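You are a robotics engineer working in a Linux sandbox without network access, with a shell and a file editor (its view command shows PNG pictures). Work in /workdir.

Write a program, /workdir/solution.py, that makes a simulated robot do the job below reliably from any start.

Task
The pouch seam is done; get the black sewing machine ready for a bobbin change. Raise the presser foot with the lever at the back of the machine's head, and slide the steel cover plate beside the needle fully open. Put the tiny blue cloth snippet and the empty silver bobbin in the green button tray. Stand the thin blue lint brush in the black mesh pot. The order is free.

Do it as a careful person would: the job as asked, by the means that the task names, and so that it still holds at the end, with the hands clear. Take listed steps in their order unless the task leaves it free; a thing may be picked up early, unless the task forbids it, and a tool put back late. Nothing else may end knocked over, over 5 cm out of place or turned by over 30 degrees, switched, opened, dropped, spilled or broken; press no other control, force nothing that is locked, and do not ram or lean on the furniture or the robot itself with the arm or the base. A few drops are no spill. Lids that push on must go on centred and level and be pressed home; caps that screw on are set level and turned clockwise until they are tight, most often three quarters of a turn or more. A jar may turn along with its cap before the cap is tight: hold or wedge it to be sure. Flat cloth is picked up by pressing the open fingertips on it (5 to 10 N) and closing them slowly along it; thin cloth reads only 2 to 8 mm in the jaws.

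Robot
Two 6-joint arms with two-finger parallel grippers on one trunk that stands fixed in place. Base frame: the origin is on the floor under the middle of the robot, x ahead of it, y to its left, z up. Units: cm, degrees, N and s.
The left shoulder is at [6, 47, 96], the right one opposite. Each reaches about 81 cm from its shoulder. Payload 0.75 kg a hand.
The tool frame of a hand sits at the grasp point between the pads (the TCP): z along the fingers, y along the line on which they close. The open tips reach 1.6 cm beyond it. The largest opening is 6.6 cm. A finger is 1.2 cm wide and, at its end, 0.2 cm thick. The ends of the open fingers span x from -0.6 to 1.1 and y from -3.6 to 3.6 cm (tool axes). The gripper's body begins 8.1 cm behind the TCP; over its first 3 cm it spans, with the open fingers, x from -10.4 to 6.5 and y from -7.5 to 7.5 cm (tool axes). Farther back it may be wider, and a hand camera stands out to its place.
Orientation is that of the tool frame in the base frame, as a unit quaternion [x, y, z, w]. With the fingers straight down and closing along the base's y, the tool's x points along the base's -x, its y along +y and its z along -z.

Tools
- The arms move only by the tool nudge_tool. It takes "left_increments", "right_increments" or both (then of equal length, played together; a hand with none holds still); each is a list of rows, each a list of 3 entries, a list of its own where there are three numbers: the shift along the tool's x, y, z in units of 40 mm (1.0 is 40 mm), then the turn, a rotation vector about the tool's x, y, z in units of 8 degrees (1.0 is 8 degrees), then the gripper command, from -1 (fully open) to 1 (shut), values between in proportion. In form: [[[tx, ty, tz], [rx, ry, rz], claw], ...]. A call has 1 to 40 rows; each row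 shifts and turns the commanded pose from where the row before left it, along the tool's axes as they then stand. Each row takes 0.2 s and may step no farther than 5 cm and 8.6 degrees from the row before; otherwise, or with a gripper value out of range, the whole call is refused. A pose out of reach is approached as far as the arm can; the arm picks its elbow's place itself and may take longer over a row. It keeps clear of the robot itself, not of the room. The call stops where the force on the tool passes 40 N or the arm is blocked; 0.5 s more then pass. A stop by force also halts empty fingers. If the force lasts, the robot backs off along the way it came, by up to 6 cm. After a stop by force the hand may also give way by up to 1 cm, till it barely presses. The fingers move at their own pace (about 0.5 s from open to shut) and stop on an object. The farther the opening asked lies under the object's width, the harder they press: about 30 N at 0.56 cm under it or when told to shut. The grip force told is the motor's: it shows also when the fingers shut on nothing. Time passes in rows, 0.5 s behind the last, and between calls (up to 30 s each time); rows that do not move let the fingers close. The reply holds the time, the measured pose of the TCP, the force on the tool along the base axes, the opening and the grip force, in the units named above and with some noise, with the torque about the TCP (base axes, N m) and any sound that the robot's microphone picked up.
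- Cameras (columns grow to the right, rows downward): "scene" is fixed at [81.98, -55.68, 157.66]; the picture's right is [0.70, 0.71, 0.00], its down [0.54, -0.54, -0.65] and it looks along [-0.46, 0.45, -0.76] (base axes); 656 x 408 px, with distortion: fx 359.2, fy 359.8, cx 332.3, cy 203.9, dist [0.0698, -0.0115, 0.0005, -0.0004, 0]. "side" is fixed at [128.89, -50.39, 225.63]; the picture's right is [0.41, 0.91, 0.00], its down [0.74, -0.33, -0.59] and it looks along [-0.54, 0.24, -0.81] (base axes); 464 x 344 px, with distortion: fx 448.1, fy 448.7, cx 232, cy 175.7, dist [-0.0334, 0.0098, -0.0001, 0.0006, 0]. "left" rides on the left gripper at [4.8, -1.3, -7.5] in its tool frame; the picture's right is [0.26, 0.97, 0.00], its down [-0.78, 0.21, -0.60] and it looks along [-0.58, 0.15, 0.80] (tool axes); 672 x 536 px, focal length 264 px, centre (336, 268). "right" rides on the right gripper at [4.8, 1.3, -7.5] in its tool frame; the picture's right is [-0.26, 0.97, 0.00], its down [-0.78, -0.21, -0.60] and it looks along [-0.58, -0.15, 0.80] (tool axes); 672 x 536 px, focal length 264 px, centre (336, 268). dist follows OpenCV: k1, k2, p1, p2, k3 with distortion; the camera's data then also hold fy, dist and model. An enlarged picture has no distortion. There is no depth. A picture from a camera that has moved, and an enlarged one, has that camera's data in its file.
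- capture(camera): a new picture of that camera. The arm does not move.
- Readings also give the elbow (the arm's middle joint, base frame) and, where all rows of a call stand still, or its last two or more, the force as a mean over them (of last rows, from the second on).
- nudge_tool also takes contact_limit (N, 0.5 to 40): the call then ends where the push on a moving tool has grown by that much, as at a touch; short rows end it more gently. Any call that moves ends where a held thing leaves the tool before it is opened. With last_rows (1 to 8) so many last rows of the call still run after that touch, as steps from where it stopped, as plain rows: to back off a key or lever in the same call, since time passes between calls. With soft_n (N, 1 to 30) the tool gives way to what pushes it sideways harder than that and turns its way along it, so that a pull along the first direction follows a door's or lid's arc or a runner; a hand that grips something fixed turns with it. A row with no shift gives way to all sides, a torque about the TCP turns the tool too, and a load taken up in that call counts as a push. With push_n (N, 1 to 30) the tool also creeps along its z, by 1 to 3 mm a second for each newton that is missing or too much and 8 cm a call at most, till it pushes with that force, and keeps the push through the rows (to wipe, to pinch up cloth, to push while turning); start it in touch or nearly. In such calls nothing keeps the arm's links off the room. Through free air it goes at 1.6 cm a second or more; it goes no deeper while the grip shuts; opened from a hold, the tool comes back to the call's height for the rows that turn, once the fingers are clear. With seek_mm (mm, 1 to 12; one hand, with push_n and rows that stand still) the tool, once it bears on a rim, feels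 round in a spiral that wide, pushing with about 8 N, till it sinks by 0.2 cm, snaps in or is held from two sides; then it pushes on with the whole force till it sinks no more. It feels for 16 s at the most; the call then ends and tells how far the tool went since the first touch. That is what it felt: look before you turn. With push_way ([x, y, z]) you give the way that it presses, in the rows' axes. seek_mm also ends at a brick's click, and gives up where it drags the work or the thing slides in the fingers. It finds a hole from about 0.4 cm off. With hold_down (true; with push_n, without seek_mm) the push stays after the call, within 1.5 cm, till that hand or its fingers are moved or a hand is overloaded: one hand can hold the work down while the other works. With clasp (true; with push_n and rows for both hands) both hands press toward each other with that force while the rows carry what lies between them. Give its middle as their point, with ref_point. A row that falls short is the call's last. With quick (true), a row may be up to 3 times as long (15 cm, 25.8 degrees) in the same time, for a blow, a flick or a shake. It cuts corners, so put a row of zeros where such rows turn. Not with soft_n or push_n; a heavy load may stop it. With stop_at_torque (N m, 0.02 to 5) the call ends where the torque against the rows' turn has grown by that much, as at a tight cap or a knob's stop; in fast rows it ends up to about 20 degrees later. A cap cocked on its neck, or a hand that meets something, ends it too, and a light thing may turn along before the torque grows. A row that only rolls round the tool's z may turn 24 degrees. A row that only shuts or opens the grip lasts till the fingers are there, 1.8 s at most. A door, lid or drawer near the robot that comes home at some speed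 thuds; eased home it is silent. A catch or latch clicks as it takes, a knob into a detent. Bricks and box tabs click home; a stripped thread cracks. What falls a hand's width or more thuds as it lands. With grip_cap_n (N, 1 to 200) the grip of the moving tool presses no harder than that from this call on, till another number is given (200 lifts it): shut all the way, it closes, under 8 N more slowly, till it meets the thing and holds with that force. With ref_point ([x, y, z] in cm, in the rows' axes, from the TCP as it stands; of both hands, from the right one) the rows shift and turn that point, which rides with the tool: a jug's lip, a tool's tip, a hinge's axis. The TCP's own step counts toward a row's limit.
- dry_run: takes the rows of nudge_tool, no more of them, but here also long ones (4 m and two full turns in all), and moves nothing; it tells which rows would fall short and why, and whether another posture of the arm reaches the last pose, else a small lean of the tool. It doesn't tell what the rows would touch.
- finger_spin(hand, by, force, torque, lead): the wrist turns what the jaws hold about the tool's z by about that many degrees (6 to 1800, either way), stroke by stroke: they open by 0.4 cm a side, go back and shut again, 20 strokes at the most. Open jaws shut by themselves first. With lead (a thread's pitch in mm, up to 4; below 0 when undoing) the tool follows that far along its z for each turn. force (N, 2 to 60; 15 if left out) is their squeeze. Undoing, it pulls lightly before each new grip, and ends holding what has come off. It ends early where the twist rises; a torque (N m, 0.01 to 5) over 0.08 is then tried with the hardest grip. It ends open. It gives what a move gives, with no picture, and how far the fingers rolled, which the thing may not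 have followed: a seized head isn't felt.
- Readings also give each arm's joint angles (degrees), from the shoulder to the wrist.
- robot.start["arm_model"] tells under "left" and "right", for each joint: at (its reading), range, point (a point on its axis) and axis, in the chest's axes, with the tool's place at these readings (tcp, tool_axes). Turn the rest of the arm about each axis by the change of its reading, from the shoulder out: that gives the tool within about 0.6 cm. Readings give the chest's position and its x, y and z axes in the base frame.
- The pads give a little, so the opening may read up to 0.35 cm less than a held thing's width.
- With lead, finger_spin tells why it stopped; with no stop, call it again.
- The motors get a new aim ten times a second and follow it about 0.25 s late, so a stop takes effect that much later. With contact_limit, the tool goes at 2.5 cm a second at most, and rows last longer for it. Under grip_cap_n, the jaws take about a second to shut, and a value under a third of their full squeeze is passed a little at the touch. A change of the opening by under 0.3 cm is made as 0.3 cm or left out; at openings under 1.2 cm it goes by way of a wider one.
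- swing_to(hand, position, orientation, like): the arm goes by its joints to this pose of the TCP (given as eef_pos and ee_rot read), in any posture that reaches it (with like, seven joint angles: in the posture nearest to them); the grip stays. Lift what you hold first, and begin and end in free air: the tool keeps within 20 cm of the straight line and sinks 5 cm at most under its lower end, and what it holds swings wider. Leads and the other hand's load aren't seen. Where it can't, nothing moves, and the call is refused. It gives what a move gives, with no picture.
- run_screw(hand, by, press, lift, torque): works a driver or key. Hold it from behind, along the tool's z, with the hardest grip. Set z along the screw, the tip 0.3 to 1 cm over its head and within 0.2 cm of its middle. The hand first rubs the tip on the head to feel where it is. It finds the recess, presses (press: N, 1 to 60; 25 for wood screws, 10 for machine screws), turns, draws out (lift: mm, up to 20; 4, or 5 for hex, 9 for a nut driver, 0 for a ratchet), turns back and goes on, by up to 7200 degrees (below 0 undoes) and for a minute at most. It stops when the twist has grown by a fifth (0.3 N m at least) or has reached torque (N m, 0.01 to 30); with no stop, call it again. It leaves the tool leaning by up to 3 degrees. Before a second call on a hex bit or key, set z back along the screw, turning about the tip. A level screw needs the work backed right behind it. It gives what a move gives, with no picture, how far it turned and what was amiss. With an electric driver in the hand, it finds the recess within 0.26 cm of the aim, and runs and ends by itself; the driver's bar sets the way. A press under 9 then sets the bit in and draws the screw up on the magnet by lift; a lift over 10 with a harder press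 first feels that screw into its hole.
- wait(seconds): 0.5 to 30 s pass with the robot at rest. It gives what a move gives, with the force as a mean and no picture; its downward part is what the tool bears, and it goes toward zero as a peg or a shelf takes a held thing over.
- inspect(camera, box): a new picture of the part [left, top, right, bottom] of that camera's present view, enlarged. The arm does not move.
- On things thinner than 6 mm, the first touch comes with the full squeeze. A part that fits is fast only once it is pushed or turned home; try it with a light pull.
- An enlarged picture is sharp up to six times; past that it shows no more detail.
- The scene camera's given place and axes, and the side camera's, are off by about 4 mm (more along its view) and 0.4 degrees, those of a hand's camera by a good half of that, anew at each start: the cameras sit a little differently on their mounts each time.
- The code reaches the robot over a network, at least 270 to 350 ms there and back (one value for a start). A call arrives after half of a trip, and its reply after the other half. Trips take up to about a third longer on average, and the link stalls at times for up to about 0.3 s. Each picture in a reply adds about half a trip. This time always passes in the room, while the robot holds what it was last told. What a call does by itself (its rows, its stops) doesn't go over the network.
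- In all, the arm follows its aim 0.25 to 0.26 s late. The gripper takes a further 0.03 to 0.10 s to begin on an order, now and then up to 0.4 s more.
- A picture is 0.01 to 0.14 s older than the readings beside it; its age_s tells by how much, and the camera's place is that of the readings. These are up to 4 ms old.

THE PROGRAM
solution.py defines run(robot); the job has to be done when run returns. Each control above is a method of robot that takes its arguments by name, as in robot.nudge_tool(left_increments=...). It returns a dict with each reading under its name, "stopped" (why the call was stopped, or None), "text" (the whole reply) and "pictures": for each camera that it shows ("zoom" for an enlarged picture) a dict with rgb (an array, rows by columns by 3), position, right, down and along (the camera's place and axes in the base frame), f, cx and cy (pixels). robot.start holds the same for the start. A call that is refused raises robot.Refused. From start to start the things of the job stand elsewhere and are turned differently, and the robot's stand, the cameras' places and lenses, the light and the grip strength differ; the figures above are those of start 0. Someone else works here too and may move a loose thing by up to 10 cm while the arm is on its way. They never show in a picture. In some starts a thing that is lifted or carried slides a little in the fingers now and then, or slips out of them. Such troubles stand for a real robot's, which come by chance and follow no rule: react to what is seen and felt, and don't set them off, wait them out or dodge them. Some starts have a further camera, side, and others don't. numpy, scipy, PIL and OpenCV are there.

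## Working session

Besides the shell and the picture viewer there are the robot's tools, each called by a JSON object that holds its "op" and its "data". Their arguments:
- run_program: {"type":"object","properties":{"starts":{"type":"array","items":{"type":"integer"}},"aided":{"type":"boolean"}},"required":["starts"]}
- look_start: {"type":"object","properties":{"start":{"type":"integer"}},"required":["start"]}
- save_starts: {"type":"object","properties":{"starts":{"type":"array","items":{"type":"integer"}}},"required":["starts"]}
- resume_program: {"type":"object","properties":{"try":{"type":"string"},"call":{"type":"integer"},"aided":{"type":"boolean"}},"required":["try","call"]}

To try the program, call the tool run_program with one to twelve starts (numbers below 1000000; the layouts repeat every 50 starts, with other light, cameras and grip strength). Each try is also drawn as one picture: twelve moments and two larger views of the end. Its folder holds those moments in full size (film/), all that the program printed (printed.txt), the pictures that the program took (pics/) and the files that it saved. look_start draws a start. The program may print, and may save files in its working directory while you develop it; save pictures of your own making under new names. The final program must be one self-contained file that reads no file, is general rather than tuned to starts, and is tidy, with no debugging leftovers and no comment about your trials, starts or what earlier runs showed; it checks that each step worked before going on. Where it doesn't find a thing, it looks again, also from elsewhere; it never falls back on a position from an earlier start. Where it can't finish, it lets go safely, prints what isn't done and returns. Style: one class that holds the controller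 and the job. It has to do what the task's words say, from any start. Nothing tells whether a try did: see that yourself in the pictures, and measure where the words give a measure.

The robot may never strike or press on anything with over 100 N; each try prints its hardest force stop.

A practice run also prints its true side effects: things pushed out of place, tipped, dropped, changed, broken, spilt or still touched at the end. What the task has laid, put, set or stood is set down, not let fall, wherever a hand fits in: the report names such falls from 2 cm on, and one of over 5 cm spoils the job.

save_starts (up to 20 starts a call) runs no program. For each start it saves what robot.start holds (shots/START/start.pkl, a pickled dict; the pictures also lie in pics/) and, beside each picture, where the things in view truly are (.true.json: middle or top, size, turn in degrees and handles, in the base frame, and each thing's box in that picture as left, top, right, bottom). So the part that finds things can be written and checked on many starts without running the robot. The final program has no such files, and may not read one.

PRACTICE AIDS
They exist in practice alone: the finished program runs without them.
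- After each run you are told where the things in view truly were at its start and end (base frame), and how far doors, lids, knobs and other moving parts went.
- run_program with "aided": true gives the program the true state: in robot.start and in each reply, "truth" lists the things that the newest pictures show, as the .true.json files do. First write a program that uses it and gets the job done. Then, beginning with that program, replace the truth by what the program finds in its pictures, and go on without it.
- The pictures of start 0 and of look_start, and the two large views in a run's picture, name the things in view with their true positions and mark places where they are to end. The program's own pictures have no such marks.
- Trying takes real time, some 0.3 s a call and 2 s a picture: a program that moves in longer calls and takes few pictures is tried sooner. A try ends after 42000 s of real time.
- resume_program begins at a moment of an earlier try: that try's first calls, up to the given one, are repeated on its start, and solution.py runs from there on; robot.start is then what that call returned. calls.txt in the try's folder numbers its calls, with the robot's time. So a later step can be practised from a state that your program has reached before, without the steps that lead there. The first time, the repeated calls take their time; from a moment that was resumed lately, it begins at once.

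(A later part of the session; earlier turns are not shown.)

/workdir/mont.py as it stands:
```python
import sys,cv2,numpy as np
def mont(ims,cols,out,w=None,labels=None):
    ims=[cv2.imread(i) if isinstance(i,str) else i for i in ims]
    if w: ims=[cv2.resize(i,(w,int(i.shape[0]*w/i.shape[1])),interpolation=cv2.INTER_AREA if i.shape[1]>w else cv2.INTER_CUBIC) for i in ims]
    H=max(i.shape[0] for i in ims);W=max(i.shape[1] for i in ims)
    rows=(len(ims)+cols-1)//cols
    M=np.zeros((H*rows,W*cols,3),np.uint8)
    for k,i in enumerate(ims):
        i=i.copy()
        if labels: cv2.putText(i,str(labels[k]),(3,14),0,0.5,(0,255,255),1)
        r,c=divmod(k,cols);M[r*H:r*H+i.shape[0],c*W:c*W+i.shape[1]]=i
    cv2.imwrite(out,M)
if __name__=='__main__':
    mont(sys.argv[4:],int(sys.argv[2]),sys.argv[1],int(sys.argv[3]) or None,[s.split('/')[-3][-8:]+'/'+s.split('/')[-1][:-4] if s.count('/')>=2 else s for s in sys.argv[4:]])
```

View /workdir/v/a.png

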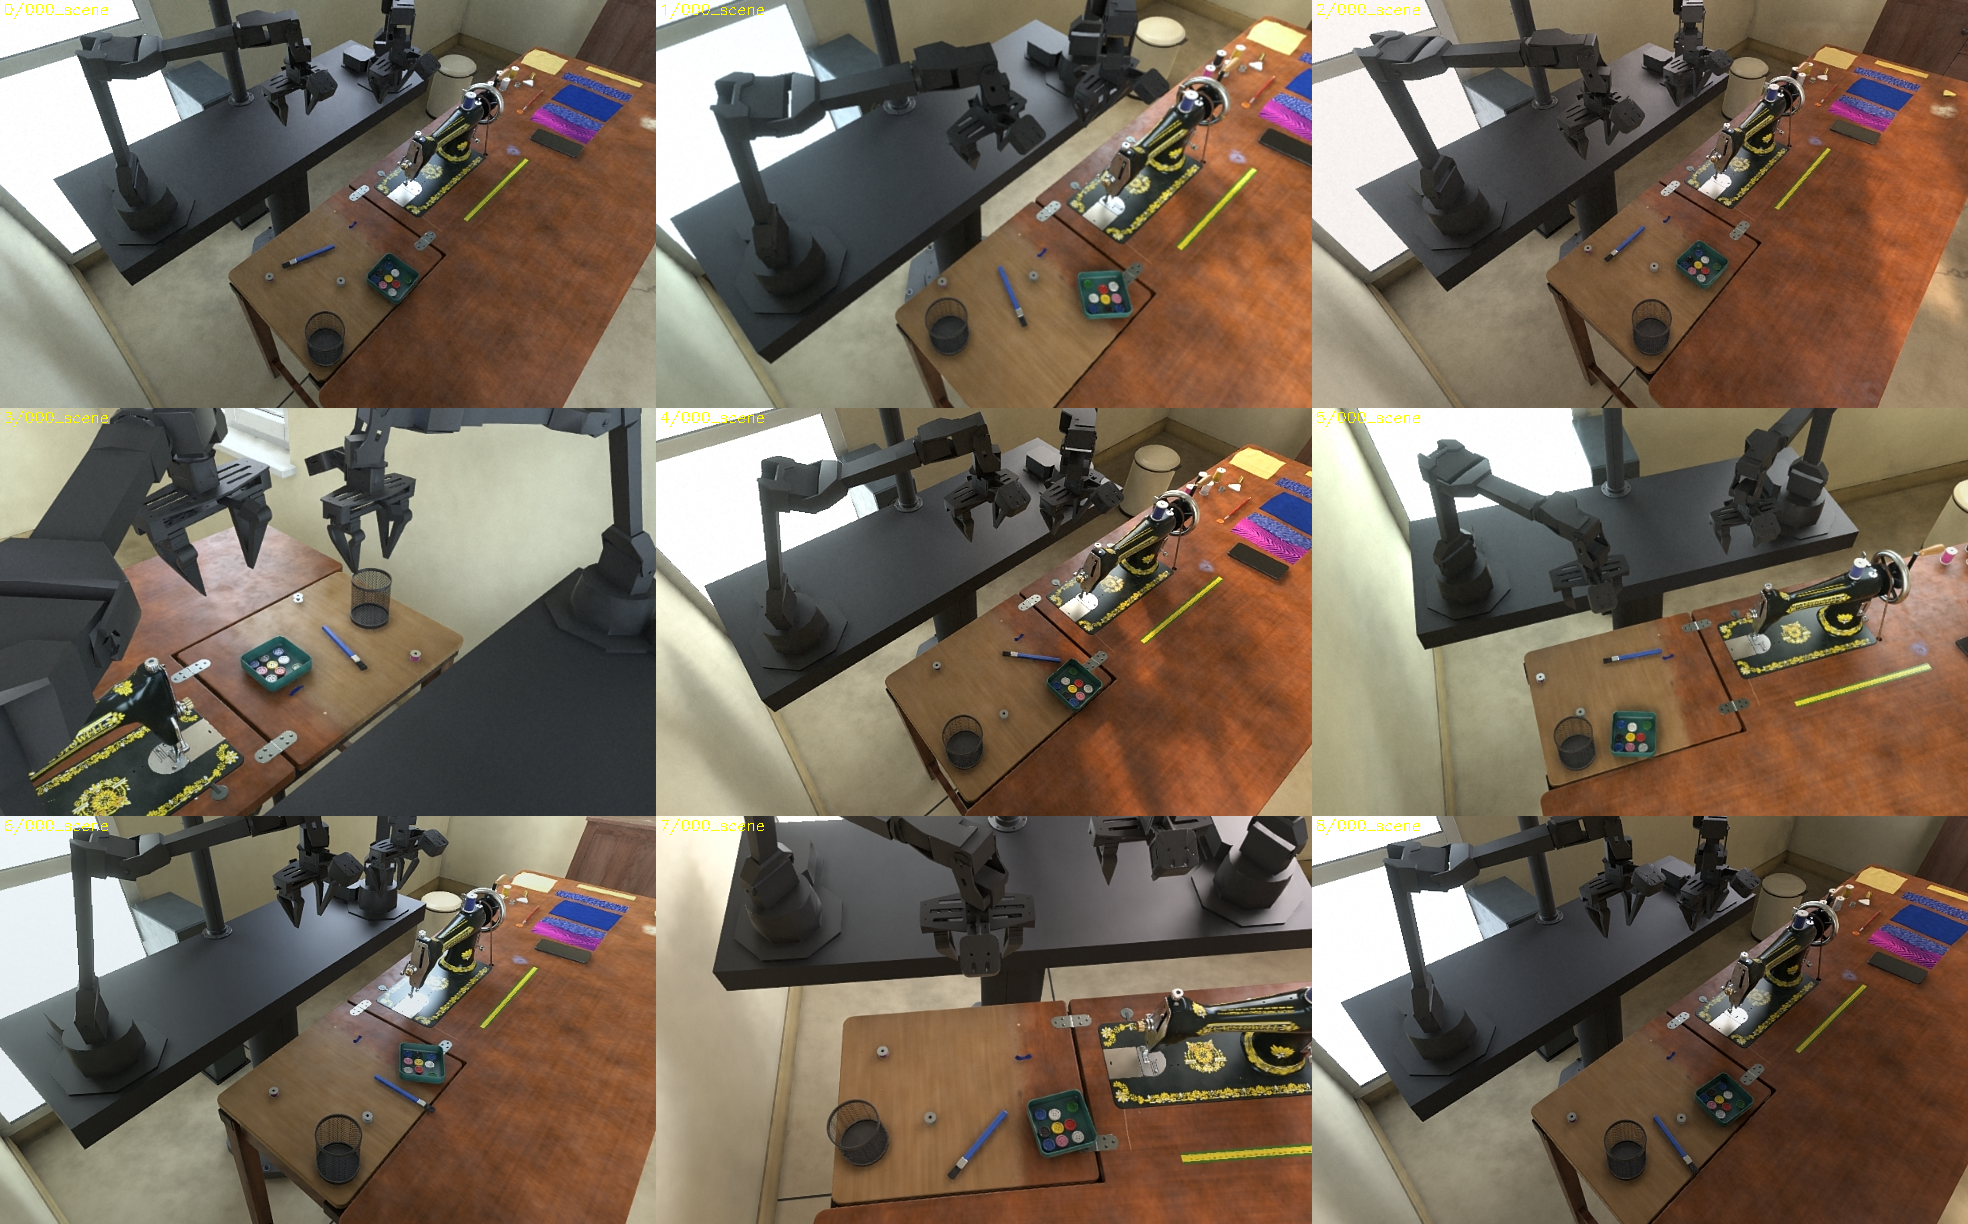

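View /workdir/v/b.png

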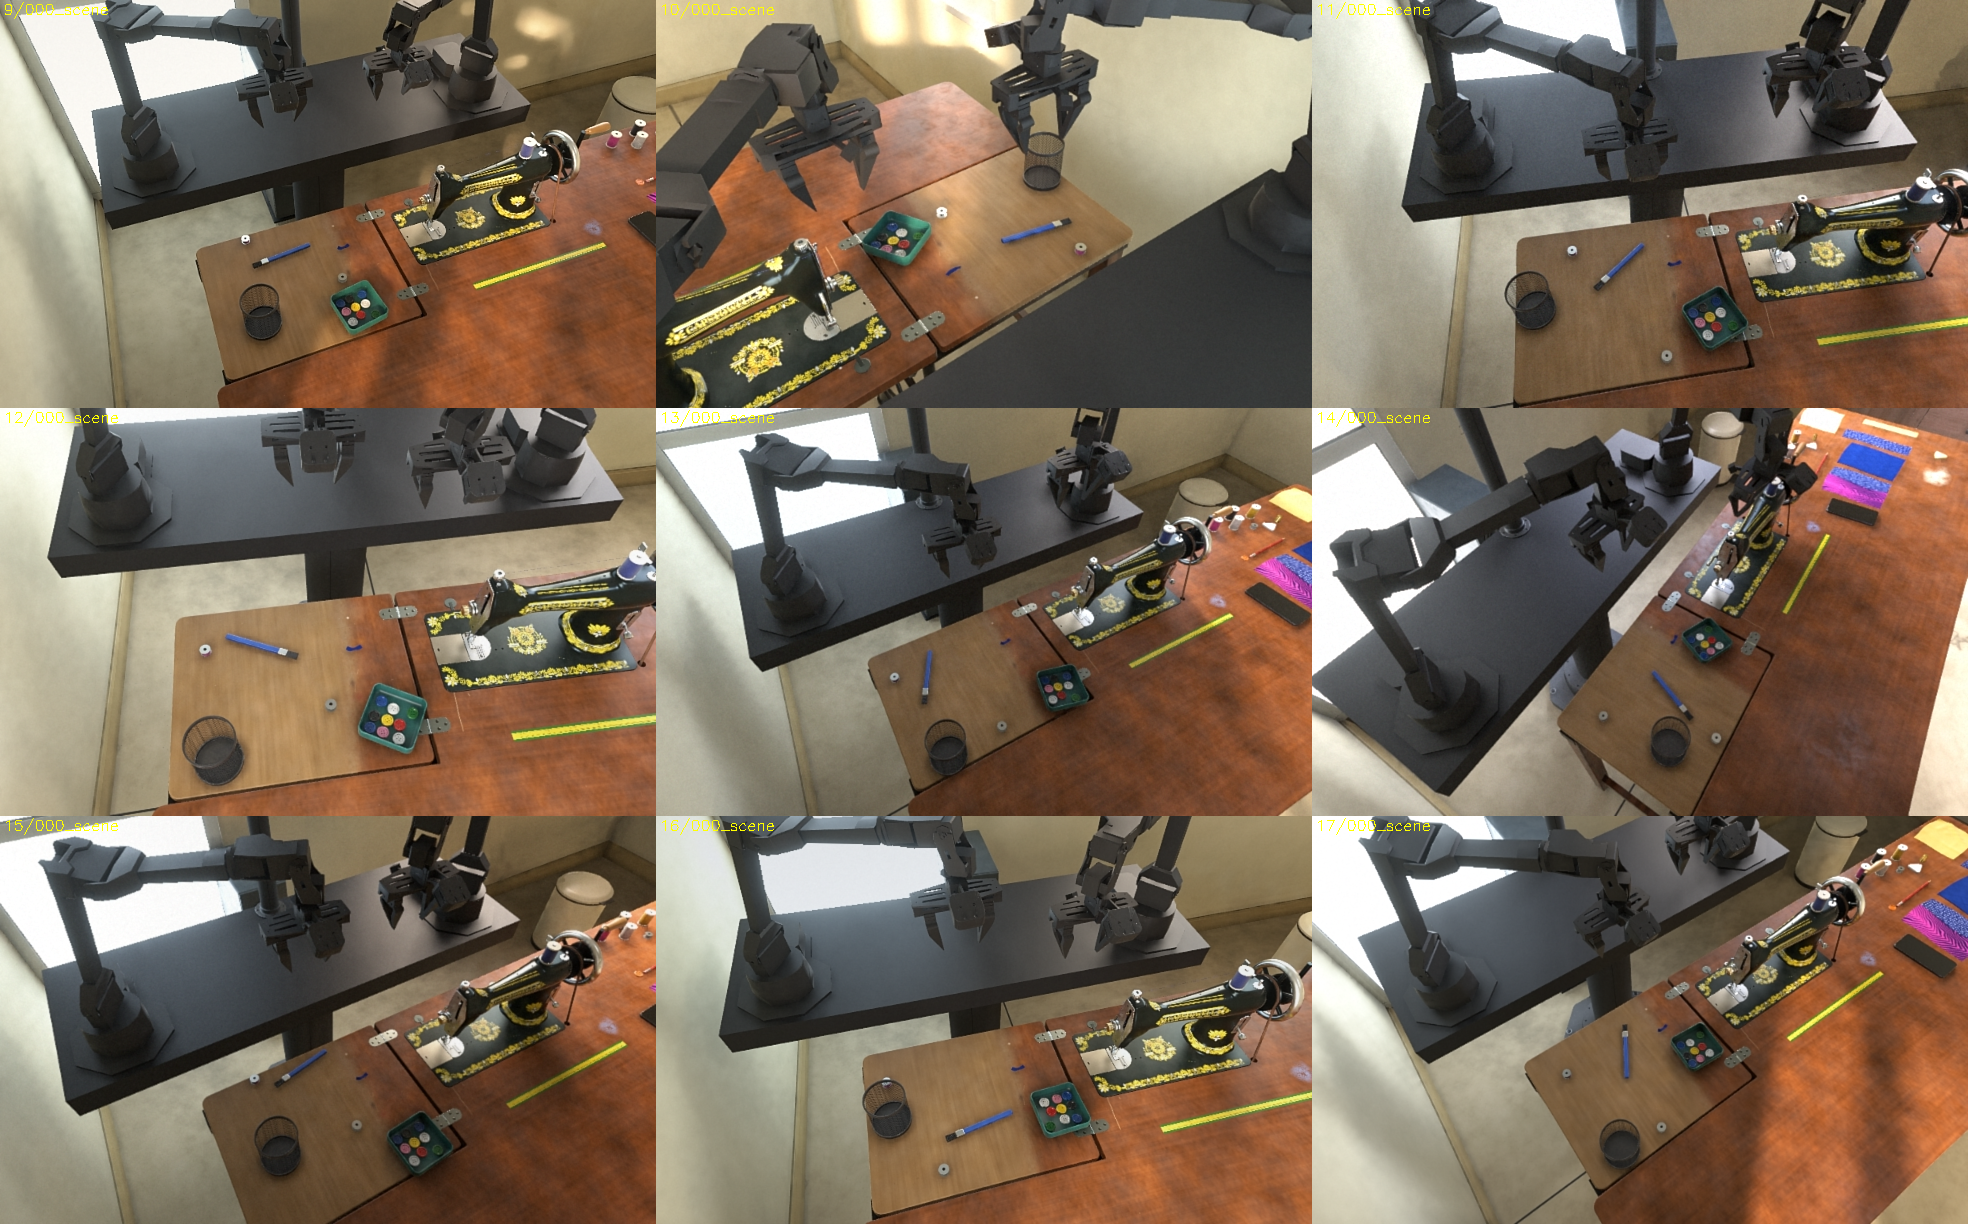

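```bash
cd /workdir; cat > camerr.py <<'E'
import json,pickle,sys,glob,numpy as np
from scipy.optimize import least_squares
from scipy.spatial.transform import Rotation as Ro
np.set_printoptions(precision=2,suppress=True,linewidth=200)
for s in range(20):
    d=pickle.load(open(f'shots/{s}/start.pkl','rb'))
    for cam in ('left','right'):
        p=d['pictures'][cam]
        T=json.load(open(f'shots/{s}/pics/000_{cam}.true.json'))['things']
        R=np.array([p['right'],p['down'],p['along']]).T
        P=[];U=[]
        for t in T:
            if 'box' in t and t['name'] in('cloth snippet','empty bobbin','pink bobbin','foot pressure screw','thread tension dial','lint brush','slide plate'):
                b=t['box']
                if b[0]<2 or b[2]>669: continue
                P.append(t['centre']);U.append([(b[0]+b[2])/2,(b[1]+b[3])/2])
        if len(P)<2: continue
        P=np.array(P);U=np.array(U)
        def res(x):
            q=(P-p['position'])@(Ro.from_rotvec(x).as_matrix()@R)
            return (q[:,:2]/q[:,2:]*p['f']+[336,268]-U).ravel()
        r=least_squares(res,np.zeros(3),loss='soft_l1')
        print(s,cam,len(P),'raw',np.abs(res(np.zeros(3))).mean().round(1),'rot',np.degrees(r.x),'res',np.median(np.abs(res(r.x))).round(1))
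E
python3 camerr.py;  python3 mont.py v/a.png 3 0 shots/{1,2,3,4,5,6}/pics/000_right.png
```

```text
0 left 4 raw 11.2 rot [2.25 1.76 2.39] res 1.9
0 right 4 raw 9.8 rot [ 0.25 -0.68 -6.09] res 1.2
1 left 6 raw 7.7 rot [ 0.49 -0.31  2.26] res 1.0
1 right 6 raw 9.7 rot [ 2.62  0.9  -0.17] res 0.8
2 left 6 raw 18.3 rot [-2.18 -1.55 -4.89] res 0.6
2 right 5 raw 6.3 rot [-1.36  0.44 -1.35] res 0.6
3 left 6 raw 20.6 rot [-5.37  2.04  2.75] res 1.1
3 right 6 raw 14.3 rot [2.66 2.83 0.17] res 1.5
4 left 5 raw 10.0 rot [-0.38 -2.27  3.24] res 1.8
4 right 5 raw 7.5 rot [ 0.48 -2.16  0.24] res 0.9
5 left 4 raw 14.1 rot [-1.72 -3.93 -0.16] res 3.4
5 right 4 raw 8.6 rot [-1.83  1.56  1.89] res 0.3
6 left 4 raw 18.1 rot [-3.91  1.33 -3.12] res 0.5
6 right 5 raw 6.0 rot [1.14 1.17 0.16] res 1.0
7 left 4 raw 1.6 rot [-0.23 -0.45  0.91] res 0.7
7 right 5 raw 5.3 rot [ 0.85  1.62 -2.16] res 0.8
8 left 6 raw 11.5 rot [-3.77 -0.9   6.47] res 1.2
8 right 4 raw 16.7 rot [-2.05 -5.86  3.18] res 1.9
9 left 5 raw 16.8 rot [-3.15  4.06  1.74] res 1.6
9 right 6 raw 4.5 rot [ 1.46 -0.28 -2.31] res 0.5
10 left 5 raw 10.1 rot [-3.06  0.68  1.58] res 0.8
10 right 4 raw 2.2 rot [-0.05 -0.61 -0.29] res 0.2
11 left 5 raw 3.2 rot [-0.94  0.88  1.2 ] res 0.6
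11 right 5 raw 6.6 rot [-0.5  -1.18  3.65] res 0.5
12 left 4 raw 4.9 rot [-0.37  1.46  1.52] res 0.4
12 right 5 raw 6.8 rot [ 1.05 -0.09 -3.86] res 1.6
13 left 5 raw 8.0 rot [-2.15  0.42  0.64] res 0.6
13 right 5 raw 9.3 rot [ 0.14 -2.06 -3.66] res 1.0
14 left 4 raw 14.0 rot [ 2.73  1.42 -4.32] res 0.4
14 right 5 raw 17.3 rot [ 0.65 -2.97 -5.21] res 1.0
15 left 5 raw 7.6 rot [-1.25  1.57 -0.32] res 0.8
15 right 6 raw 8.0 rot [ 0.89 -0.98 -4.06] res 0.8
16 left 4 raw 8.0 rot [-3.35 -0.87  3.94] res 1.5
16 right 5 raw 12.6 rot [ 2.61 -1.65  1.8 ] res 0.8
17 left 4 raw 7.8 rot [-1.69  2.15  0.59] res 0.6
17 right 4 raw 5.4 rot [-0.72 -1.53  2.99] res 2.0
18 left 5 raw 5.9 rot [-0.89 -0.18 -1.18] res 1.4
18 right 6 raw 4.2 rot [ 0.67  0.58 -2.05] res 1.7
19 left 5 raw 8.9 rot [-0.09 -2.29  0.58] res 1.9
19 right 5 raw 5.7 rot [-0.85 -1.07  3.05] res 0.7
```

View /workdir/v/a.png

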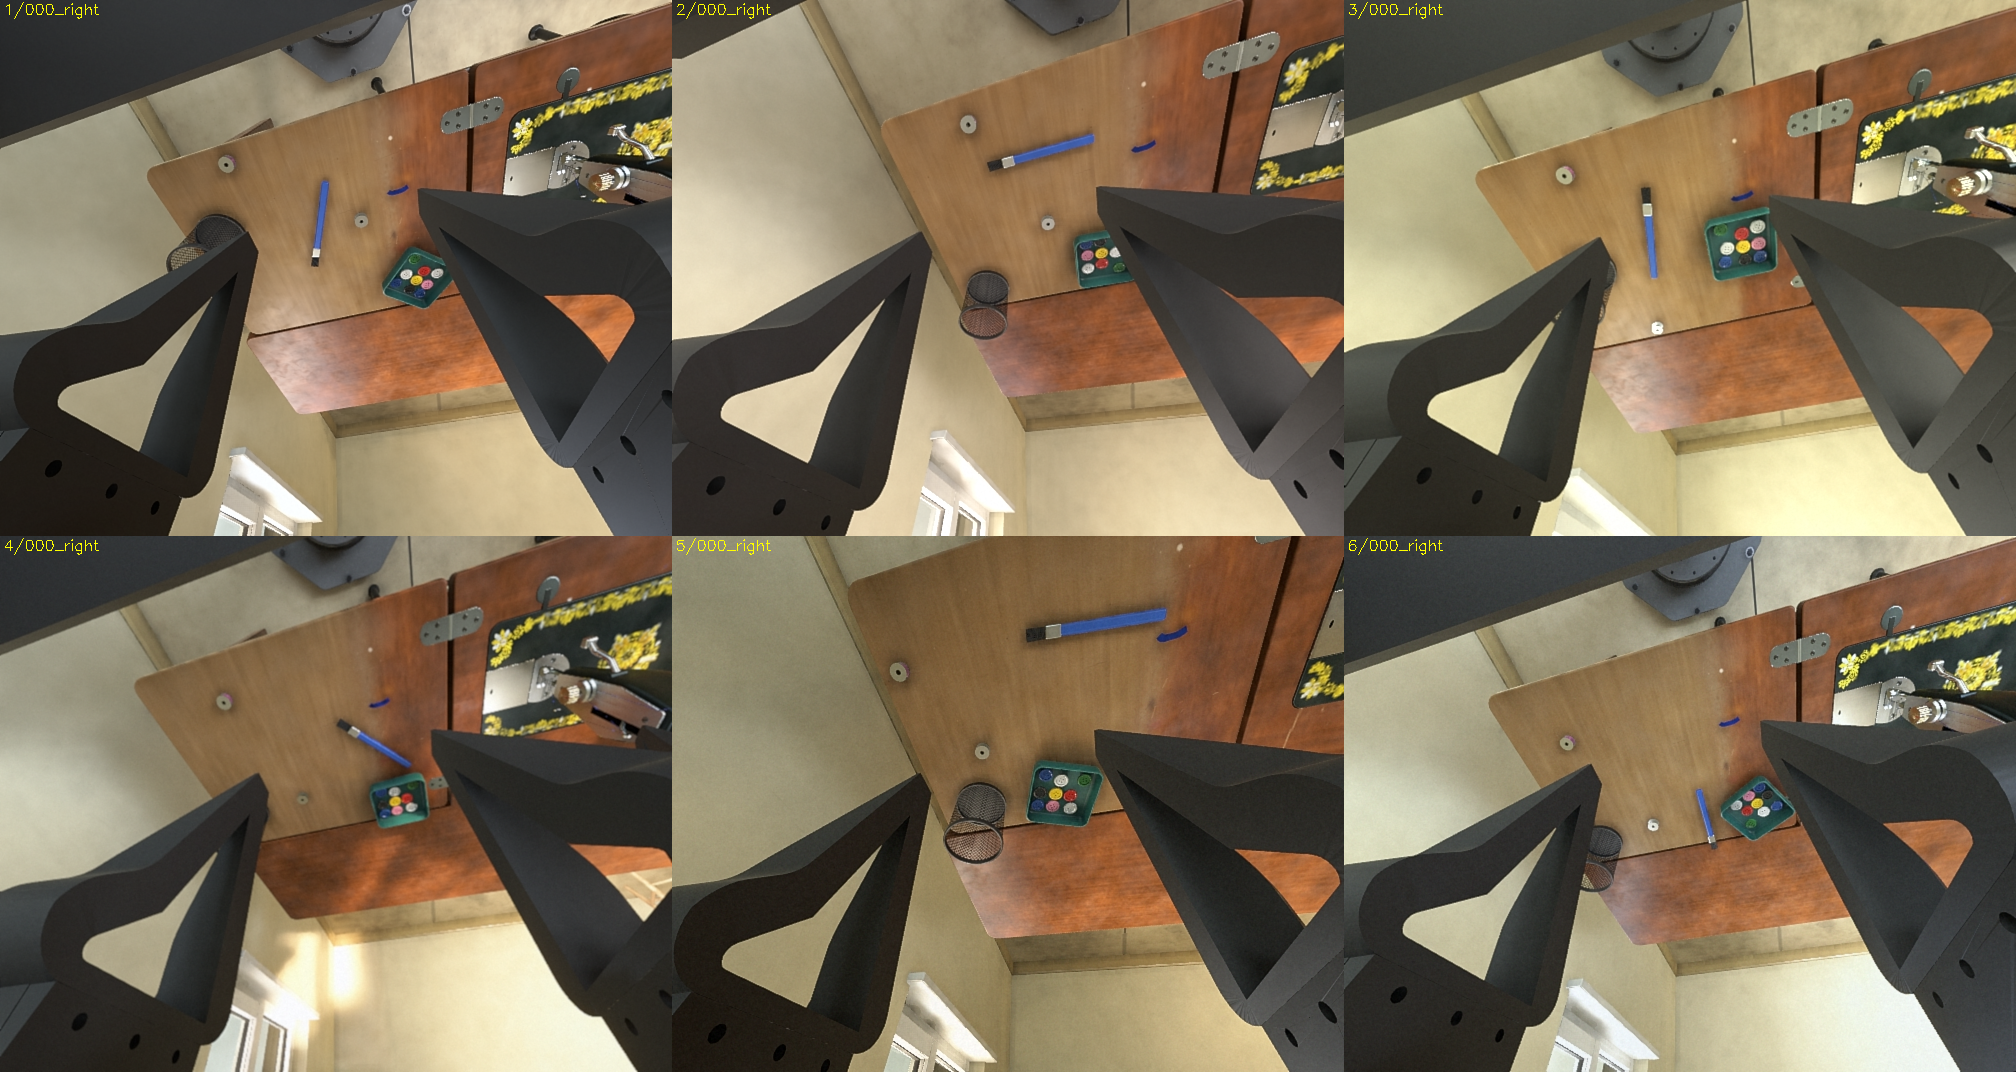

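```bash
cd /workdir; cat > solution.py <<'E'
import numpy as np, pickle, os, time, sys
from scipy.spatial.transform import Rotation as Ro
np.set_printoptions(precision=2,suppress=True,linewidth=200)
def run(robot):
    print(os.getcwd(), os.path.exists('/workdir/mont.py'), os.listdir('.'), sys.version, os.cpu_count())
    print([m for m in dir(robot) if not m.startswith('_')])
    t=time.time()
    r=robot.nudge_tool(right_increments=[[[0,0,0],[0,0,0],-1]])
    print(time.time()-t, r['text'], list(r), list(r['pictures']))
    r=robot.nudge_tool(right_increments=[[[-0.5,0,0],[0,0,0],-1]]*3)
    print(time.time()-t, r['text'], list(r['pictures']))
    for i in range(3):
        r=robot.nudge_tool(right_increments=[[[0,0,0],[0,0,0],-1]])
        print(r['right_eef_pos'],r['right_ee_rot'],r['right_force'])
    for i in range(6):
        r=robot.nudge_tool(right_increments=[[[-0.025,0,0],[0,0,0],-1]])
        print(r['right_eef_pos'],r['right_ee_rot'],r['right_force'])
    for i in range(6):
        r=robot.nudge_tool(right_increments=[[[0.025,0,0],[0,0,0],-1]])
        print(r['right_eef_pos'],r['right_ee_rot'],r['right_force'])
    t=time.time()
    r=robot.inspect(camera='right',box=[490,120,602,210])
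    print(time.time()-t, r['text'], {k:{a:(b if a!='rgb' else b.shape) for a,b in p.items()} for k,p in r['pictures'].items()})
    r=robot.inspect(camera='scene',box=[360,130,470,220])
    print(time.time()-t, r['text'], {k:{a:(b if a!='rgb' else b.shape) for a,b in p.items()} for k,p in r['pictures'].items()})
    r=robot.inspect(camera='left',box=[240,180,352,270])
    r=robot.inspect(camera='right',box=[0,0,672,536])
    print(time.time()-t, r['text'], {k:{a:(b if a!='rgb' else b.shape) for a,b in p.items()} for k,p in r['pictures'].items()})
    r=robot.capture(camera='right')
    print(time.time()-t, r['text'])
    r=robot.dry_run(right_increments=[[[-8,0,0],[0,0,0],-1],[[-8,0,0],[0,0,0],-1]])
    print(r)
    r=robot.wait(seconds=1)
    print(r)
    r=robot.nudge_tool(right_increments=[[[0,0,0],[0,0,0],1]])
    print(r['text'])
    r=robot.nudge_tool(right_increments=[[[0,0,0],[0,0,0],0]])
    print(r['text'])
E
```

```text
(no output)
```

{"op": "run_program", "data": {"starts": [0], "aided": true}}

```text
start 0: the program ran to its end; ended at 27 s after 26 calls; force stops 0; side effects: none; picture: runs/002_start0/film.png
truly, at the start (base frame, cm): presser foot lever middle [39.9, 15.3, 83.9], turned to -0.0 degrees (shut 0.0, open 80.0); slide plate middle [45.0, 10.6, 75.9], slid to 0.0 (shut 0.0, open 5.2); cloth snippet middle [42.2, -7.9, 76.0], its own corners [[42.8, -8.7, 75.8], [42.5, -6.6, 75.8], [41.7, -6.5, 76.0], [41.8, -9.0, 76.2]], 100% lying open; button tray middle [61.1, -13.5, 77.1], turned 4.0 degrees; empty bobbin middle [52.5, -23.2, 76.4], turned 135.0 degrees; lint brush middle [41.2, -23.8, 76.2], turned -110.0 degrees; pen pot middle [61.2, -36.8, 80.7], turned -178.0 degrees; foot pressure screw middle [43.2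, 15.4, 95.6], turned to 0.0 degrees (shut -180.0, open 180.0); thread take-up lever middle [45.0, 13.7, 92.0], slid to -0.0 (shut -3.5, open 1.2); thread tension dial middle [43.1, 12.8, 86.1], turned to 0.0 degrees (shut -120.0, open 120.0); needle bar middle [44.6, 15.1, 86.5], slid to 0.77 (shut -0.3, open 2.9); presser foot middle [43.4, 15.0, 81.6], slid to -0.0 (shut 0.0, open 1.0); navy thread spool middle [45.0, 36.8, 96.8], turned 90.0 degrees; bobbin winder lever middle [41.9, 41.2, 95.4], turned to 0.0 degrees (shut 0.0, open 50.0); winder spindle middle [46.2, 40.8, 95.0], turned to 0.0 degrees (shut 0.0, open 360.0); hand wheel middle [45.0, 46.9, 90.3], turned to -0.0 degrees (shut 0.0, open 360.0)
truly, at the end (base frame, cm): presser foot lever middle [39.9, 15.3, 83.9], turned to -0.0 degrees (shut 0.0, open 80.0); slide plate middle [45.0, 10.6, 75.9], slid to 0.0 (shut 0.0, open 5.2); cloth snippet middle [42.2, -7.9, 76.0], its own corners [[42.8, -8.7, 75.8], [42.5, -6.6, 75.8], [41.7, -6.5, 76.0], [41.8, -9.0, 76.2]], 100% lying open; button tray middle [61.1, -13.5, 77.1], turned 4.0 degrees; empty bobbin middle [52.5, -23.2, 76.4], turned 135.0 degrees; lint brush middle [41.2, -23.8, 76.2], turned -110.0 degrees; pen pot middle [61.2, -36.8, 80.7], turned -178.0 degrees; foot pressure screw middle [43.2, 15.4, 95.6], turned to 0.0 degrees (shut -180.0, open 180.0); thread take-up lever middle [45.0, 13.7, 92.0], slid to -0.0 (shut -3.5, open 1.2); thread tension dial middle [43.1, 12.8, 86.1], turned to 0.0 degrees (shut -120.0, open 120.0); needle bar middle [44.6, 15.1, 86.5], slid to 0.77 (shut -0.3, open 2.9); presser foot middle [43.4, 15.0, 81.6], slid to -0.0 (shut 0.0, open 1.0); navy thread spool middle [45.0, 36.8, 96.8], turned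 90.0 degrees; bobbin winder lever middle [41.9, 41.2, 95.4], turned to 0.0 degrees (shut 0.0, open 50.0); winder spindle middle [46.2, 40.8, 95.0], turned to 0.0 degrees (shut 0.0, open 360.0); table leaf middle [47.9, -20.1, 74.9], turned to -0.0 degrees (shut 0.0, open 119.0)
truly, parts that move: presser foot lever turns from 0 (shut) to 80 (open) degrees: -0 at the start, -0 to -0 on the way, -0 at the end; slide plate slides from 0 (shut) to 52 (open) mm: 0 at the start, 0 to 0 on the way, 0 at the end; foot pressure screw turns from -180 (shut) to 180 (open) degrees: 0 at the start, 0 to 0 on the way, 0 at the end; thread take-up lever slides from -35 (shut) to 12 (open) mm: -0 at the start, -0 to -0 on the way, -0 at the end; thread tension dial turns from -120 (shut) to 120 (open) degrees: 0 at the start, 0 to 0 on the way, 0 at the end; needle bar slides from -3 (shut) to 29 (open) mm: 7.7 at the start, 7.7 to 7.7 on the way, 7.7 at the end; presser foot slides from 0 (shut) to 10 (open) mm: -0 at the start, -0 to -0 on the way, -0 at the end; bobbin winder lever turns from 0 (shut) to 50 (open) degrees: 0 at the start, 0 to 0 on the way, 0 at the end
moves': 'slides', 'axis': [0.0, 0.0, 1.0], 'now': -0.0, 'shut_open': [0.0, 1.0]}, {'name': 'navy thread spool', 'centre': [45.0, 36.8, 96.8], 'size': [2.8, 2.8, 4.3], 'yaw': 90.0, 'tilt': 0, 'foot_top_z': [94.7, 99.0]}, {'name': 'bobbin winder lever', 'centre': [41.9, 41.2, 95.4], 'handles': [[40.9, 41.2, 96.0]], 'moves': 'turns', 'axis': [0.0, 0.0, 1.0], 'pivot': [43.6, 41.2, 95.0], 'now': 0.0, 'shut_open': [0.0, 50.0]}, {'name': 'winder spindle', 'centre': [46.2, 40.8, 95.0], 'moves': 'turns', 'axis': [0.0, 0.0, 1.0], 'pivot': [46.2, 40.8, 94.6], 'now': 0.0, 'shut_open': [0.0, 360.0]}, {'name': 'table leaf', 'centre':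 [47.9, -20.1, 74.9], 'handles': [[48.0, -42.5, 74.9]], 'moves': 'turns', 'axis': [-1.0, 0.0, 0.0], 'pivot': [45.0, 2.6, 75.7], 'now': -0.0, 'shut_open': [0.0, 119.0]}], 'pictures': {}}
clock: 25.9
left_eef_pos: [32.67, 13.55, 104.27]
left_ee_rot: [0.002, 1.0, 0.005, -0.004]
left_force: [-0.4, 0.9, -0.2]
left_mean force: [-0.75, 1.17, -0.63]
left_wrist_torque: [-0.1, -0.01, 0.0]
left_gripper_width: 6.6
left_finger_force: 0.1
left_joint angles: [51.4, 14.0, 0.0, 74.9, 0.1, 91.9, 51.2]
left_elbow: [14.1, 36.8, 123.72]
right_eef_pos: [32.42, -11.83, 107.77]
right_ee_rot: [-0.002, 1.0, -0.002, -0.002]
right_force: [-1.9, -4.1, -2.3]
right_mean force: [-1.96, -3.32, -2.58]
right_wrist_torque: [0.3, -0.12, 0.02]
right_gripper_width: 0.0
right_finger_force: 23.4
right_joint angles: [53.1, 17.1, 0.0, 63.7, 0.0, 99.6, 52.9]
right_elbow: [14.7, -35.41, 122.89]
right joints allow a turn about the tool's z of: [120.0, -220.0]
chest position: [-0.02, -0.01, 96.01]
chest axes: [[1.0, 0.0, 0.0], [0.0, 1.0, 0.0], [0.0, 0.0, 1.0]]
clock: 27.2
left_eef_pos: [32.67, 13.55, 104.27]
left_ee_rot: [0.002, 1.0, 0.005, -0.004]
left_force: [-0.2, 0.3, -0.3]
left_mean force: [-0.71, 1.03, -0.06]
left_wrist_torque: [-0.1, -0.04, 0.0]
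left_gripper_width: 6.6
left_finger_force: 0.0
left_joint angles: [51.4, 14.0, 0.0, 74.9, 0.1, 91.9, 51.2]
left_elbow: [14.1, 36.8, 123.72]
right_eef_pos: [32.43, -11.84, 107.77]
right_ee_rot: [-0.002, 1.0, -0.003, -0.001]
right_force: [-2.6, -4.5, -2.4]
right_mean force: [-2.39, -3.83, -3.0]
right_wrist_torque: [0.3, -0.08, 0.06]
right_gripper_width: 3.3
right_finger_force: 0.0
right_joint angles: [53.1, 17.1, 0.0, 63.7, -0.1, 99.6, 52.9]
right_elbow: [14.7, -35.41, 122.89]
right joints allow a turn about the tool's z of: [120.0, -220.0]
chest position: [-0.02, -0.01, 96.01]
chest axes: [[1.0, 0.0, 0.0], [0.0, 1.0, 0.0], [0.0, 0.0, 1.0]]
```

```bash
cd /workdir; ls runs runs/002_start0 runs/002_start0/*/; cut -c1-400 runs/002_start0/printed.txt | head -150; cat runs/002_start0/calls.txt | cut -c1-200
```

```text
runs:
002_start0

runs/002_start0:
calls.txt
film
film.png
pics
printed.txt
solution.py

runs/002_start0/film/:
00_0s.png
01_6s.png
02_6s.png
03_11s.png
04_11s.png
05_17s.png
06_17s.png
07_22s.png
08_22s.png
09_27s.png
10_27s.png
11_27s.png

runs/002_start0/pics/:
000_left.json
000_left.png
000_right.json
000_right.png
000_scene.json
000_scene.png
000_side.json
000_side.png
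021_zoom.json
021_zoom.png
022_zoom.json
022_zoom.png
023_zoom.json
023_zoom.png
024_zoom.json
024_zoom.png
025_right.json
025_right.png
/workdir/runs/002_start0 True ['.link', 'solution.py', 'printed.txt', 'pics'] 3.13.15 (main, Aug  5 2026, 12:25:43) [GCC 15.3.0] 2
['Refused', 'start']
0.6333637237548828 clock: 1.0
left_eef_pos: [32.66, 13.6, 104.23]
left_ee_rot: [0.001, 1.0, 0.005, -0.004]
left_force: [-3.7, 5.1, -3.3]
left_mean force: [-3.63, 4.71, -3.68]
left_wrist_torque: [-0.37, -0.17, -0.03]
left_gripper_width: 6.6
left_finger_force: 0.0
left_joint angles: [51.4, 13.9, 0.0, 75.1, 0.1, 91.7, 51.2]
left_elbow: [14.1, 36.8, 123.72]
right_eef_pos: [26.4, -11.88, 107.76]
right_ee_rot: [-0.001, 1.0, -0.004, -0.002]
right_force: [-0.7, 0.0, -1.3]
right_mean force: [-0.85, -0.68, -1.99]
right_wrist_torque: [0.14, -0.24, -0.01]
right_gripper_width: 6.6
right_finger_force: 0.1
right_joint angles: [59.8, 9.8, 0.0, 74.2, 0.0, 96.5, 59.7]
right_elbow: [11.5, -37.5, 124.61]
right joints allow a turn about the tool's z of: [110.0, -230.0]
chest position: [-0.02, -0.01, 96.01]
chest axes: [[1.0, 0.0, 0.0], [0.0, 1.0, 0.0], [0.0, 0.0, 1.0]] ['stopped', 'text', 'clock', 'left_eef_pos', 'left_ee_rot', 'left_force', 'left_mean force', 'left_wrist_torque', 'left_gripper_width', 'left_finger_force', 'left_joint angles', 'left_elbow', 'right_eef_pos', 'right_ee_rot', 'right_force', 'right_mean force', 'right_wrist_torque', 'right_gripper_width', 'right_finger_force', 'right_jo
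1.6016550064086914 clock: 2.5
left_eef_pos: [32.66, 13.6, 104.24]
left_ee_rot: [0.001, 1.0, 0.005, -0.004]
left_force: [-2.9, 3.4, -3.6]
left_wrist_torque: [-0.33, -0.15, -0.04]
left_gripper_width: 6.6
left_finger_force: 0.1
left_joint angles: [51.4, 13.9, 0.0, 75.1, 0.1, 91.7, 51.2]
left_elbow: [14.1, 36.8, 123.72]
right_eef_pos: [32.23, -11.91, 108.01]
right_ee_rot: [0.0, 1.0, -0.001, -0.001]
right_force: [-13.3, -16.2, -10.8]
right_wrist_torque: [0.25, -0.34, -0.05]
right_gripper_width: 6.6
right_finger_force: 0.0
right_joint angles: [53.2, 16.6, 0.0, 63.9, 0.1, 99.6, 53.1]
right_elbow: [14.59, -35.59, 123.0]
right joints allow a turn about the tool's z of: [120.0, -220.0]
chest position: [-0.02, -0.01, 96.01]
chest axes: [[1.0, 0.0, 0.0], [0.0, 1.0, 0.0], [0.0, 0.0, 1.0]] []
[32.28, -11.89, 108.05] [0.0, 1.0, -0.001, -0.001] [-12.6, -15.1, -11.0]
[32.29, -11.89, 108.05] [0.0, 1.0, 0.0, -0.001] [-12.0, -13.8, -10.2]
[32.3, -11.88, 108.06] [0.0, 1.0, 0.0, -0.001] [-10.7, -12.2, -7.5]
[32.35, -11.88, 108.07] [0.0, 1.0, 0.0, -0.001] [-10.8, -13.2, -8.5]
[32.51, -11.95, 108.03] [0.0, 1.0, -0.001, -0.002] [-13.7, -17.0, -11.5]
[32.53, -11.94, 108.05] [0.0, 1.0, -0.001, -0.001] [-12.5, -16.2, -10.9]
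[32.61, -11.99, 108.07] [0.0, 1.0, -0.001, -0.001] [-9.4, -11.7, -6.7]
[32.67, -12.02, 108.09] [0.0, 1.0, 0.0, -0.001] [-11.0, -13.1, -8.1]
[32.76, -12.07, 108.08] [0.0, 1.0, 0.0, -0.001] [-11.5, -12.8, -8.6]
[32.77, -12.06, 108.08] [0.0, 1.0, 0.0, 0.0] [-8.3, -10.0, -4.0]
[32.79, -12.06, 108.08] [0.0, 1.0, 0.0, 0.0] [-1.4, -3.8, 1.1]
[32.78, -11.99, 108.04] [0.0, 1.0, 0.0, 0.0] [5.1, 3.1, 8.0]
[32.76, -11.98, 107.93] [-0.001, 1.0, 0.0, 0.0] [6.3, 6.3, 8.9]
[32.61, -11.92, 107.86] [-0.001, 1.0, -0.001, -0.001] [7.3, 8.0, 8.2]
[32.54, -11.88, 107.82] [-0.001, 1.0, -0.002, -0.002] [7.0, 8.8, 8.9]
0.7496118545532227 5.96 times; it has an f, cx and cy of its own {'zoom': {'position': array([ 27.77, -10.6 , 115.22]), 'right': array([ 0.25,  0.97, -0.  ]), 'down': array([ 0.78, -0.2 ,  0.6 ]), 'along': array([ 0.58, -0.15, -0.8 ]), 'f': 1569.8, 'cx': -914.7, 'cy': 881.4, 'age_s': 0.04, 'rgb': (536, 672, 3)}}
1.696756362915039 4.59 times; it has an f, cx and cy of its own {'zoom': {'position': array([ 81.98, -55.68, 157.66]), 'right': array([0.7 , 0.71, 0.  ]), 'down': array([ 0.54, -0.54, -0.65]), 'along': array([-0.46,  0.45, -0.76]), 'f': 1649.8, 'cx': -48.9, 'cy': 337.5, 'age_s': 0.026, 'rgb': (412, 656, 3)}}
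3.0942838191986084 1.00 times; it has an f, cx and cy of its own {'zoom': {'position': array([ 27.76, -10.59, 115.19]), 'right': array([ 0.25,  0.97, -0.  ]), 'down': array([ 0.78, -0.2 ,  0.6 ]), 'along': array([ 0.57, -0.15, -0.8 ]), 'f': 263.6, 'cx': 336.0, 'cy': 268.0, 'age_s': 0.035, 'rgb': (536, 672, 3)}}
3.856475591659546 taken
{'stopped': None, 'text': 'right hand would fall short: row 1, 2 (row 1: the arm is stretched; short by 20.9 cm and 0.0 degrees; no clear posture reaches the last pose from here)', 'right hand would fall short': 'row 1, 2 (row 1: the arm is stretched; short by 20.9 cm and 0.0 degrees; no clear posture reaches the last pose from here)', 'truth': [{'name': 'presser foot lever', 'centre': [39.9, 15.3
{'stopped': None, 'text': 'clock: 24.0\nleft_eef_pos: [32.67, 13.55, 104.27]\nleft_ee_rot: [0.002, 1.0, 0.005, -0.004]\nleft_force: [0.0, 0.5, 0.3]\nleft_mean force: [-0.89, 1.31, -0.55]\nleft_wrist_torque: [-0.12, -0.03, -0.02]\nleft_gripper_width: 6.6\nleft_finger_force: 0.0\nleft_joint angles: [51.4, 14.0, 0.0, 74.9, 0.1, 91.9, 51.2]\nleft_elbow: [14.1, 36.8, 123.72]\nright_eef_pos: [32.46, -11
clock: 25.9
left_eef_pos: [32.67, 13.55, 104.27]
left_ee_rot: [0.002, 1.0, 0.005, -0.004]
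left_force: [-0.4, 0.9, -0.2]
left_mean force: [-0.75, 1.17, -0.63]
left_wrist_torque: [-0.1, -0.01, 0.0]
left_gripper_width: 6.6
left_finger_force: 0.1
left_joint angles: [51.4, 14.0, 0.0, 74.9, 0.1, 91.9, 51.2]
left_elbow: [14.1, 36.8, 123.72]
right_eef_pos: [32.42, -11.83, 107.77]
right_ee_rot: [-0.002, 1.0, -0.002, -0.002]
right_force: [-1.9, -4.1, -2.3]
right_mean force: [-1.96, -3.32, -2.58]
right_wrist_torque: [0.3, -0.12, 0.02]
right_gripper_width: 0.0
right_finger_force: 23.4
right_joint angles: [53.1, 17.1, 0.0, 63.7, 0.0, 99.6, 52.9]
right_elbow: [14.7, -35.41, 122.89]
right joints allow a turn about the tool's z of: [120.0, -220.0]
chest position: [-0.02, -0.01, 96.01]
chest axes: [[1.0, 0.0, 0.0], [0.0, 1.0, 0.0], [0.0, 0.0, 1.0]]
clock: 27.2
left_eef_pos: [32.67, 13.55, 104.27]
left_ee_rot: [0.002, 1.0, 0.005, -0.004]
left_force: [-0.2, 0.3, -0.3]
left_mean force: [-0.71, 1.03, -0.06]
left_wrist_torque: [-0.1, -0.04, 0.0]
left_gripper_width: 6.6
left_finger_force: 0.0
left_joint angles: [51.4, 14.0, 0.0, 74.9, 0.1, 91.9, 51.2]
left_elbow: [14.1, 36.8, 123.72]
right_eef_pos: [32.43, -11.84, 107.77]
right_ee_rot: [-0.002, 1.0, -0.003, -0.001]
right_force: [-2.6, -4.5, -2.4]
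right_mean force: [-2.39, -3.83, -3.0]
right_wrist_torque: [0.3, -0.08, 0.06]
right_gripper_width: 3.3
right_finger_force: 0.0
right_joint angles: [53.1, 17.1, 0.0, 63.7, -0.1, 99.6, 52.9]
right_elbow: [14.7, -35.41, 122.89]
right joints allow a turn about the tool's z of: [120.0, -220.0]
chest position: [-0.02, -0.01, 96.01]
chest axes: [[1.0, 0.0, 0.0], [0.0, 1.0, 0.0], [0.0, 0.0, 1.0]]
1 1.0 s nudge_tool
2 2.5 s nudge_tool
3 3.6 s nudge_tool
4 4.7 s nudge_tool
5 5.7 s nudge_tool
6 6.8 s nudge_tool
7 7.9 s nudge_tool
8 9.0 s nudge_tool
9 10.0 s nudge_tool
10 11.1 s nudge_tool
11 12.3 s nudge_tool
12 13.4 s nudge_tool
13 14.5 s nudge_tool
14 15.6 s nudge_tool
15 16.7 s nudge_tool
16 17.8 s nudge_tool
17 18.9 s nudge_tool
18 19.3 s inspect
19 19.9 s inspect
20 20.4 s inspect
21 20.9 s inspect
22 21.5 s capture
23 22.1 s dry_run
24 24.0 s wait
25 25.9 s nudge_tool
26 27.2 s nudge_tool
```

View /workdir/runs/002_start0/film.png

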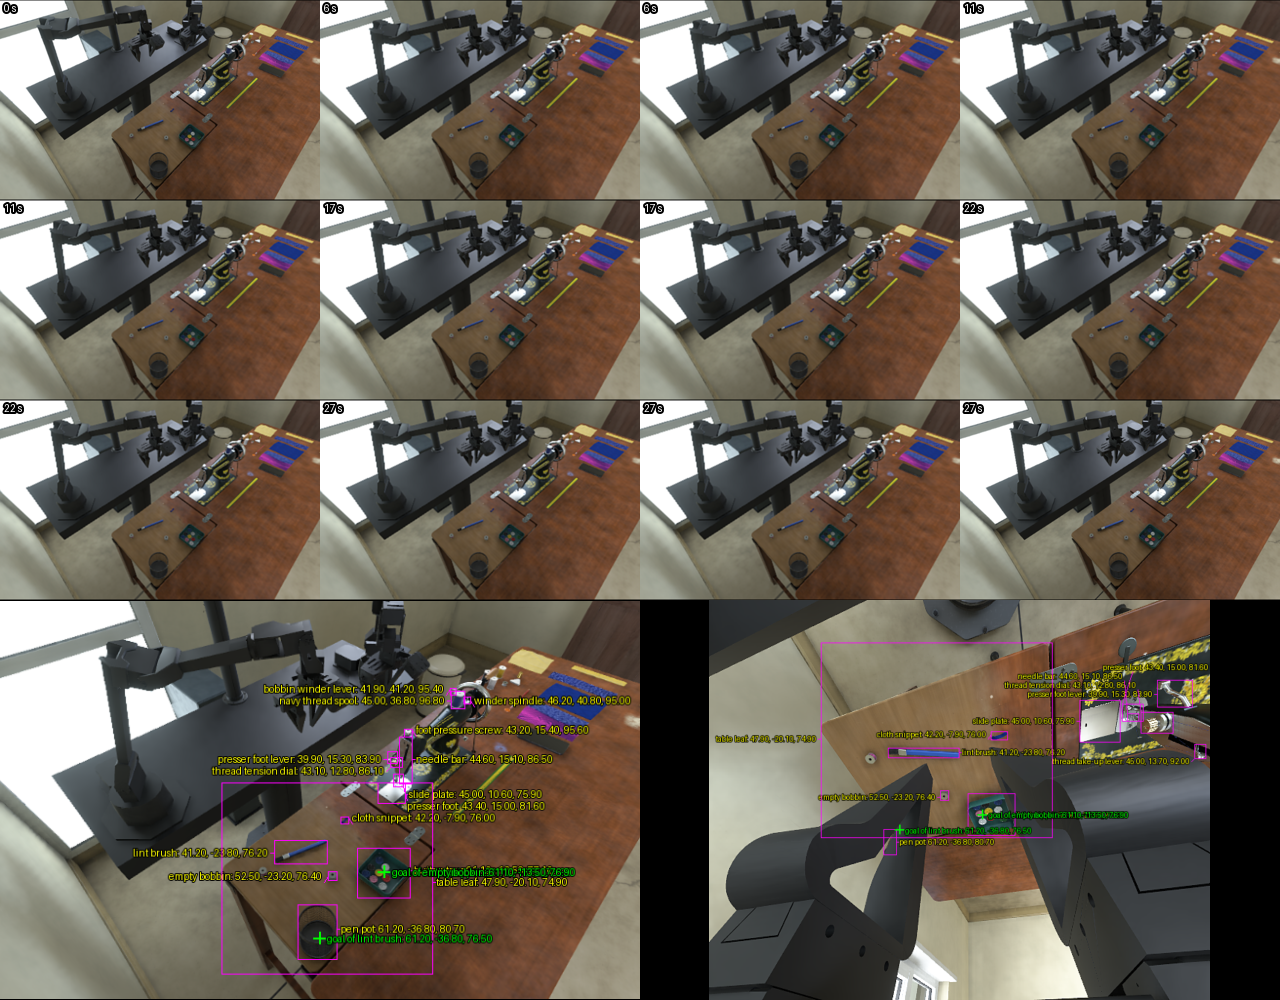

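```bash
cd /workdir; python3 mont.py v/a.png 2 0 runs/002_start0/pics/02[1-4]_zoom.png
```

```text
(no output)
```

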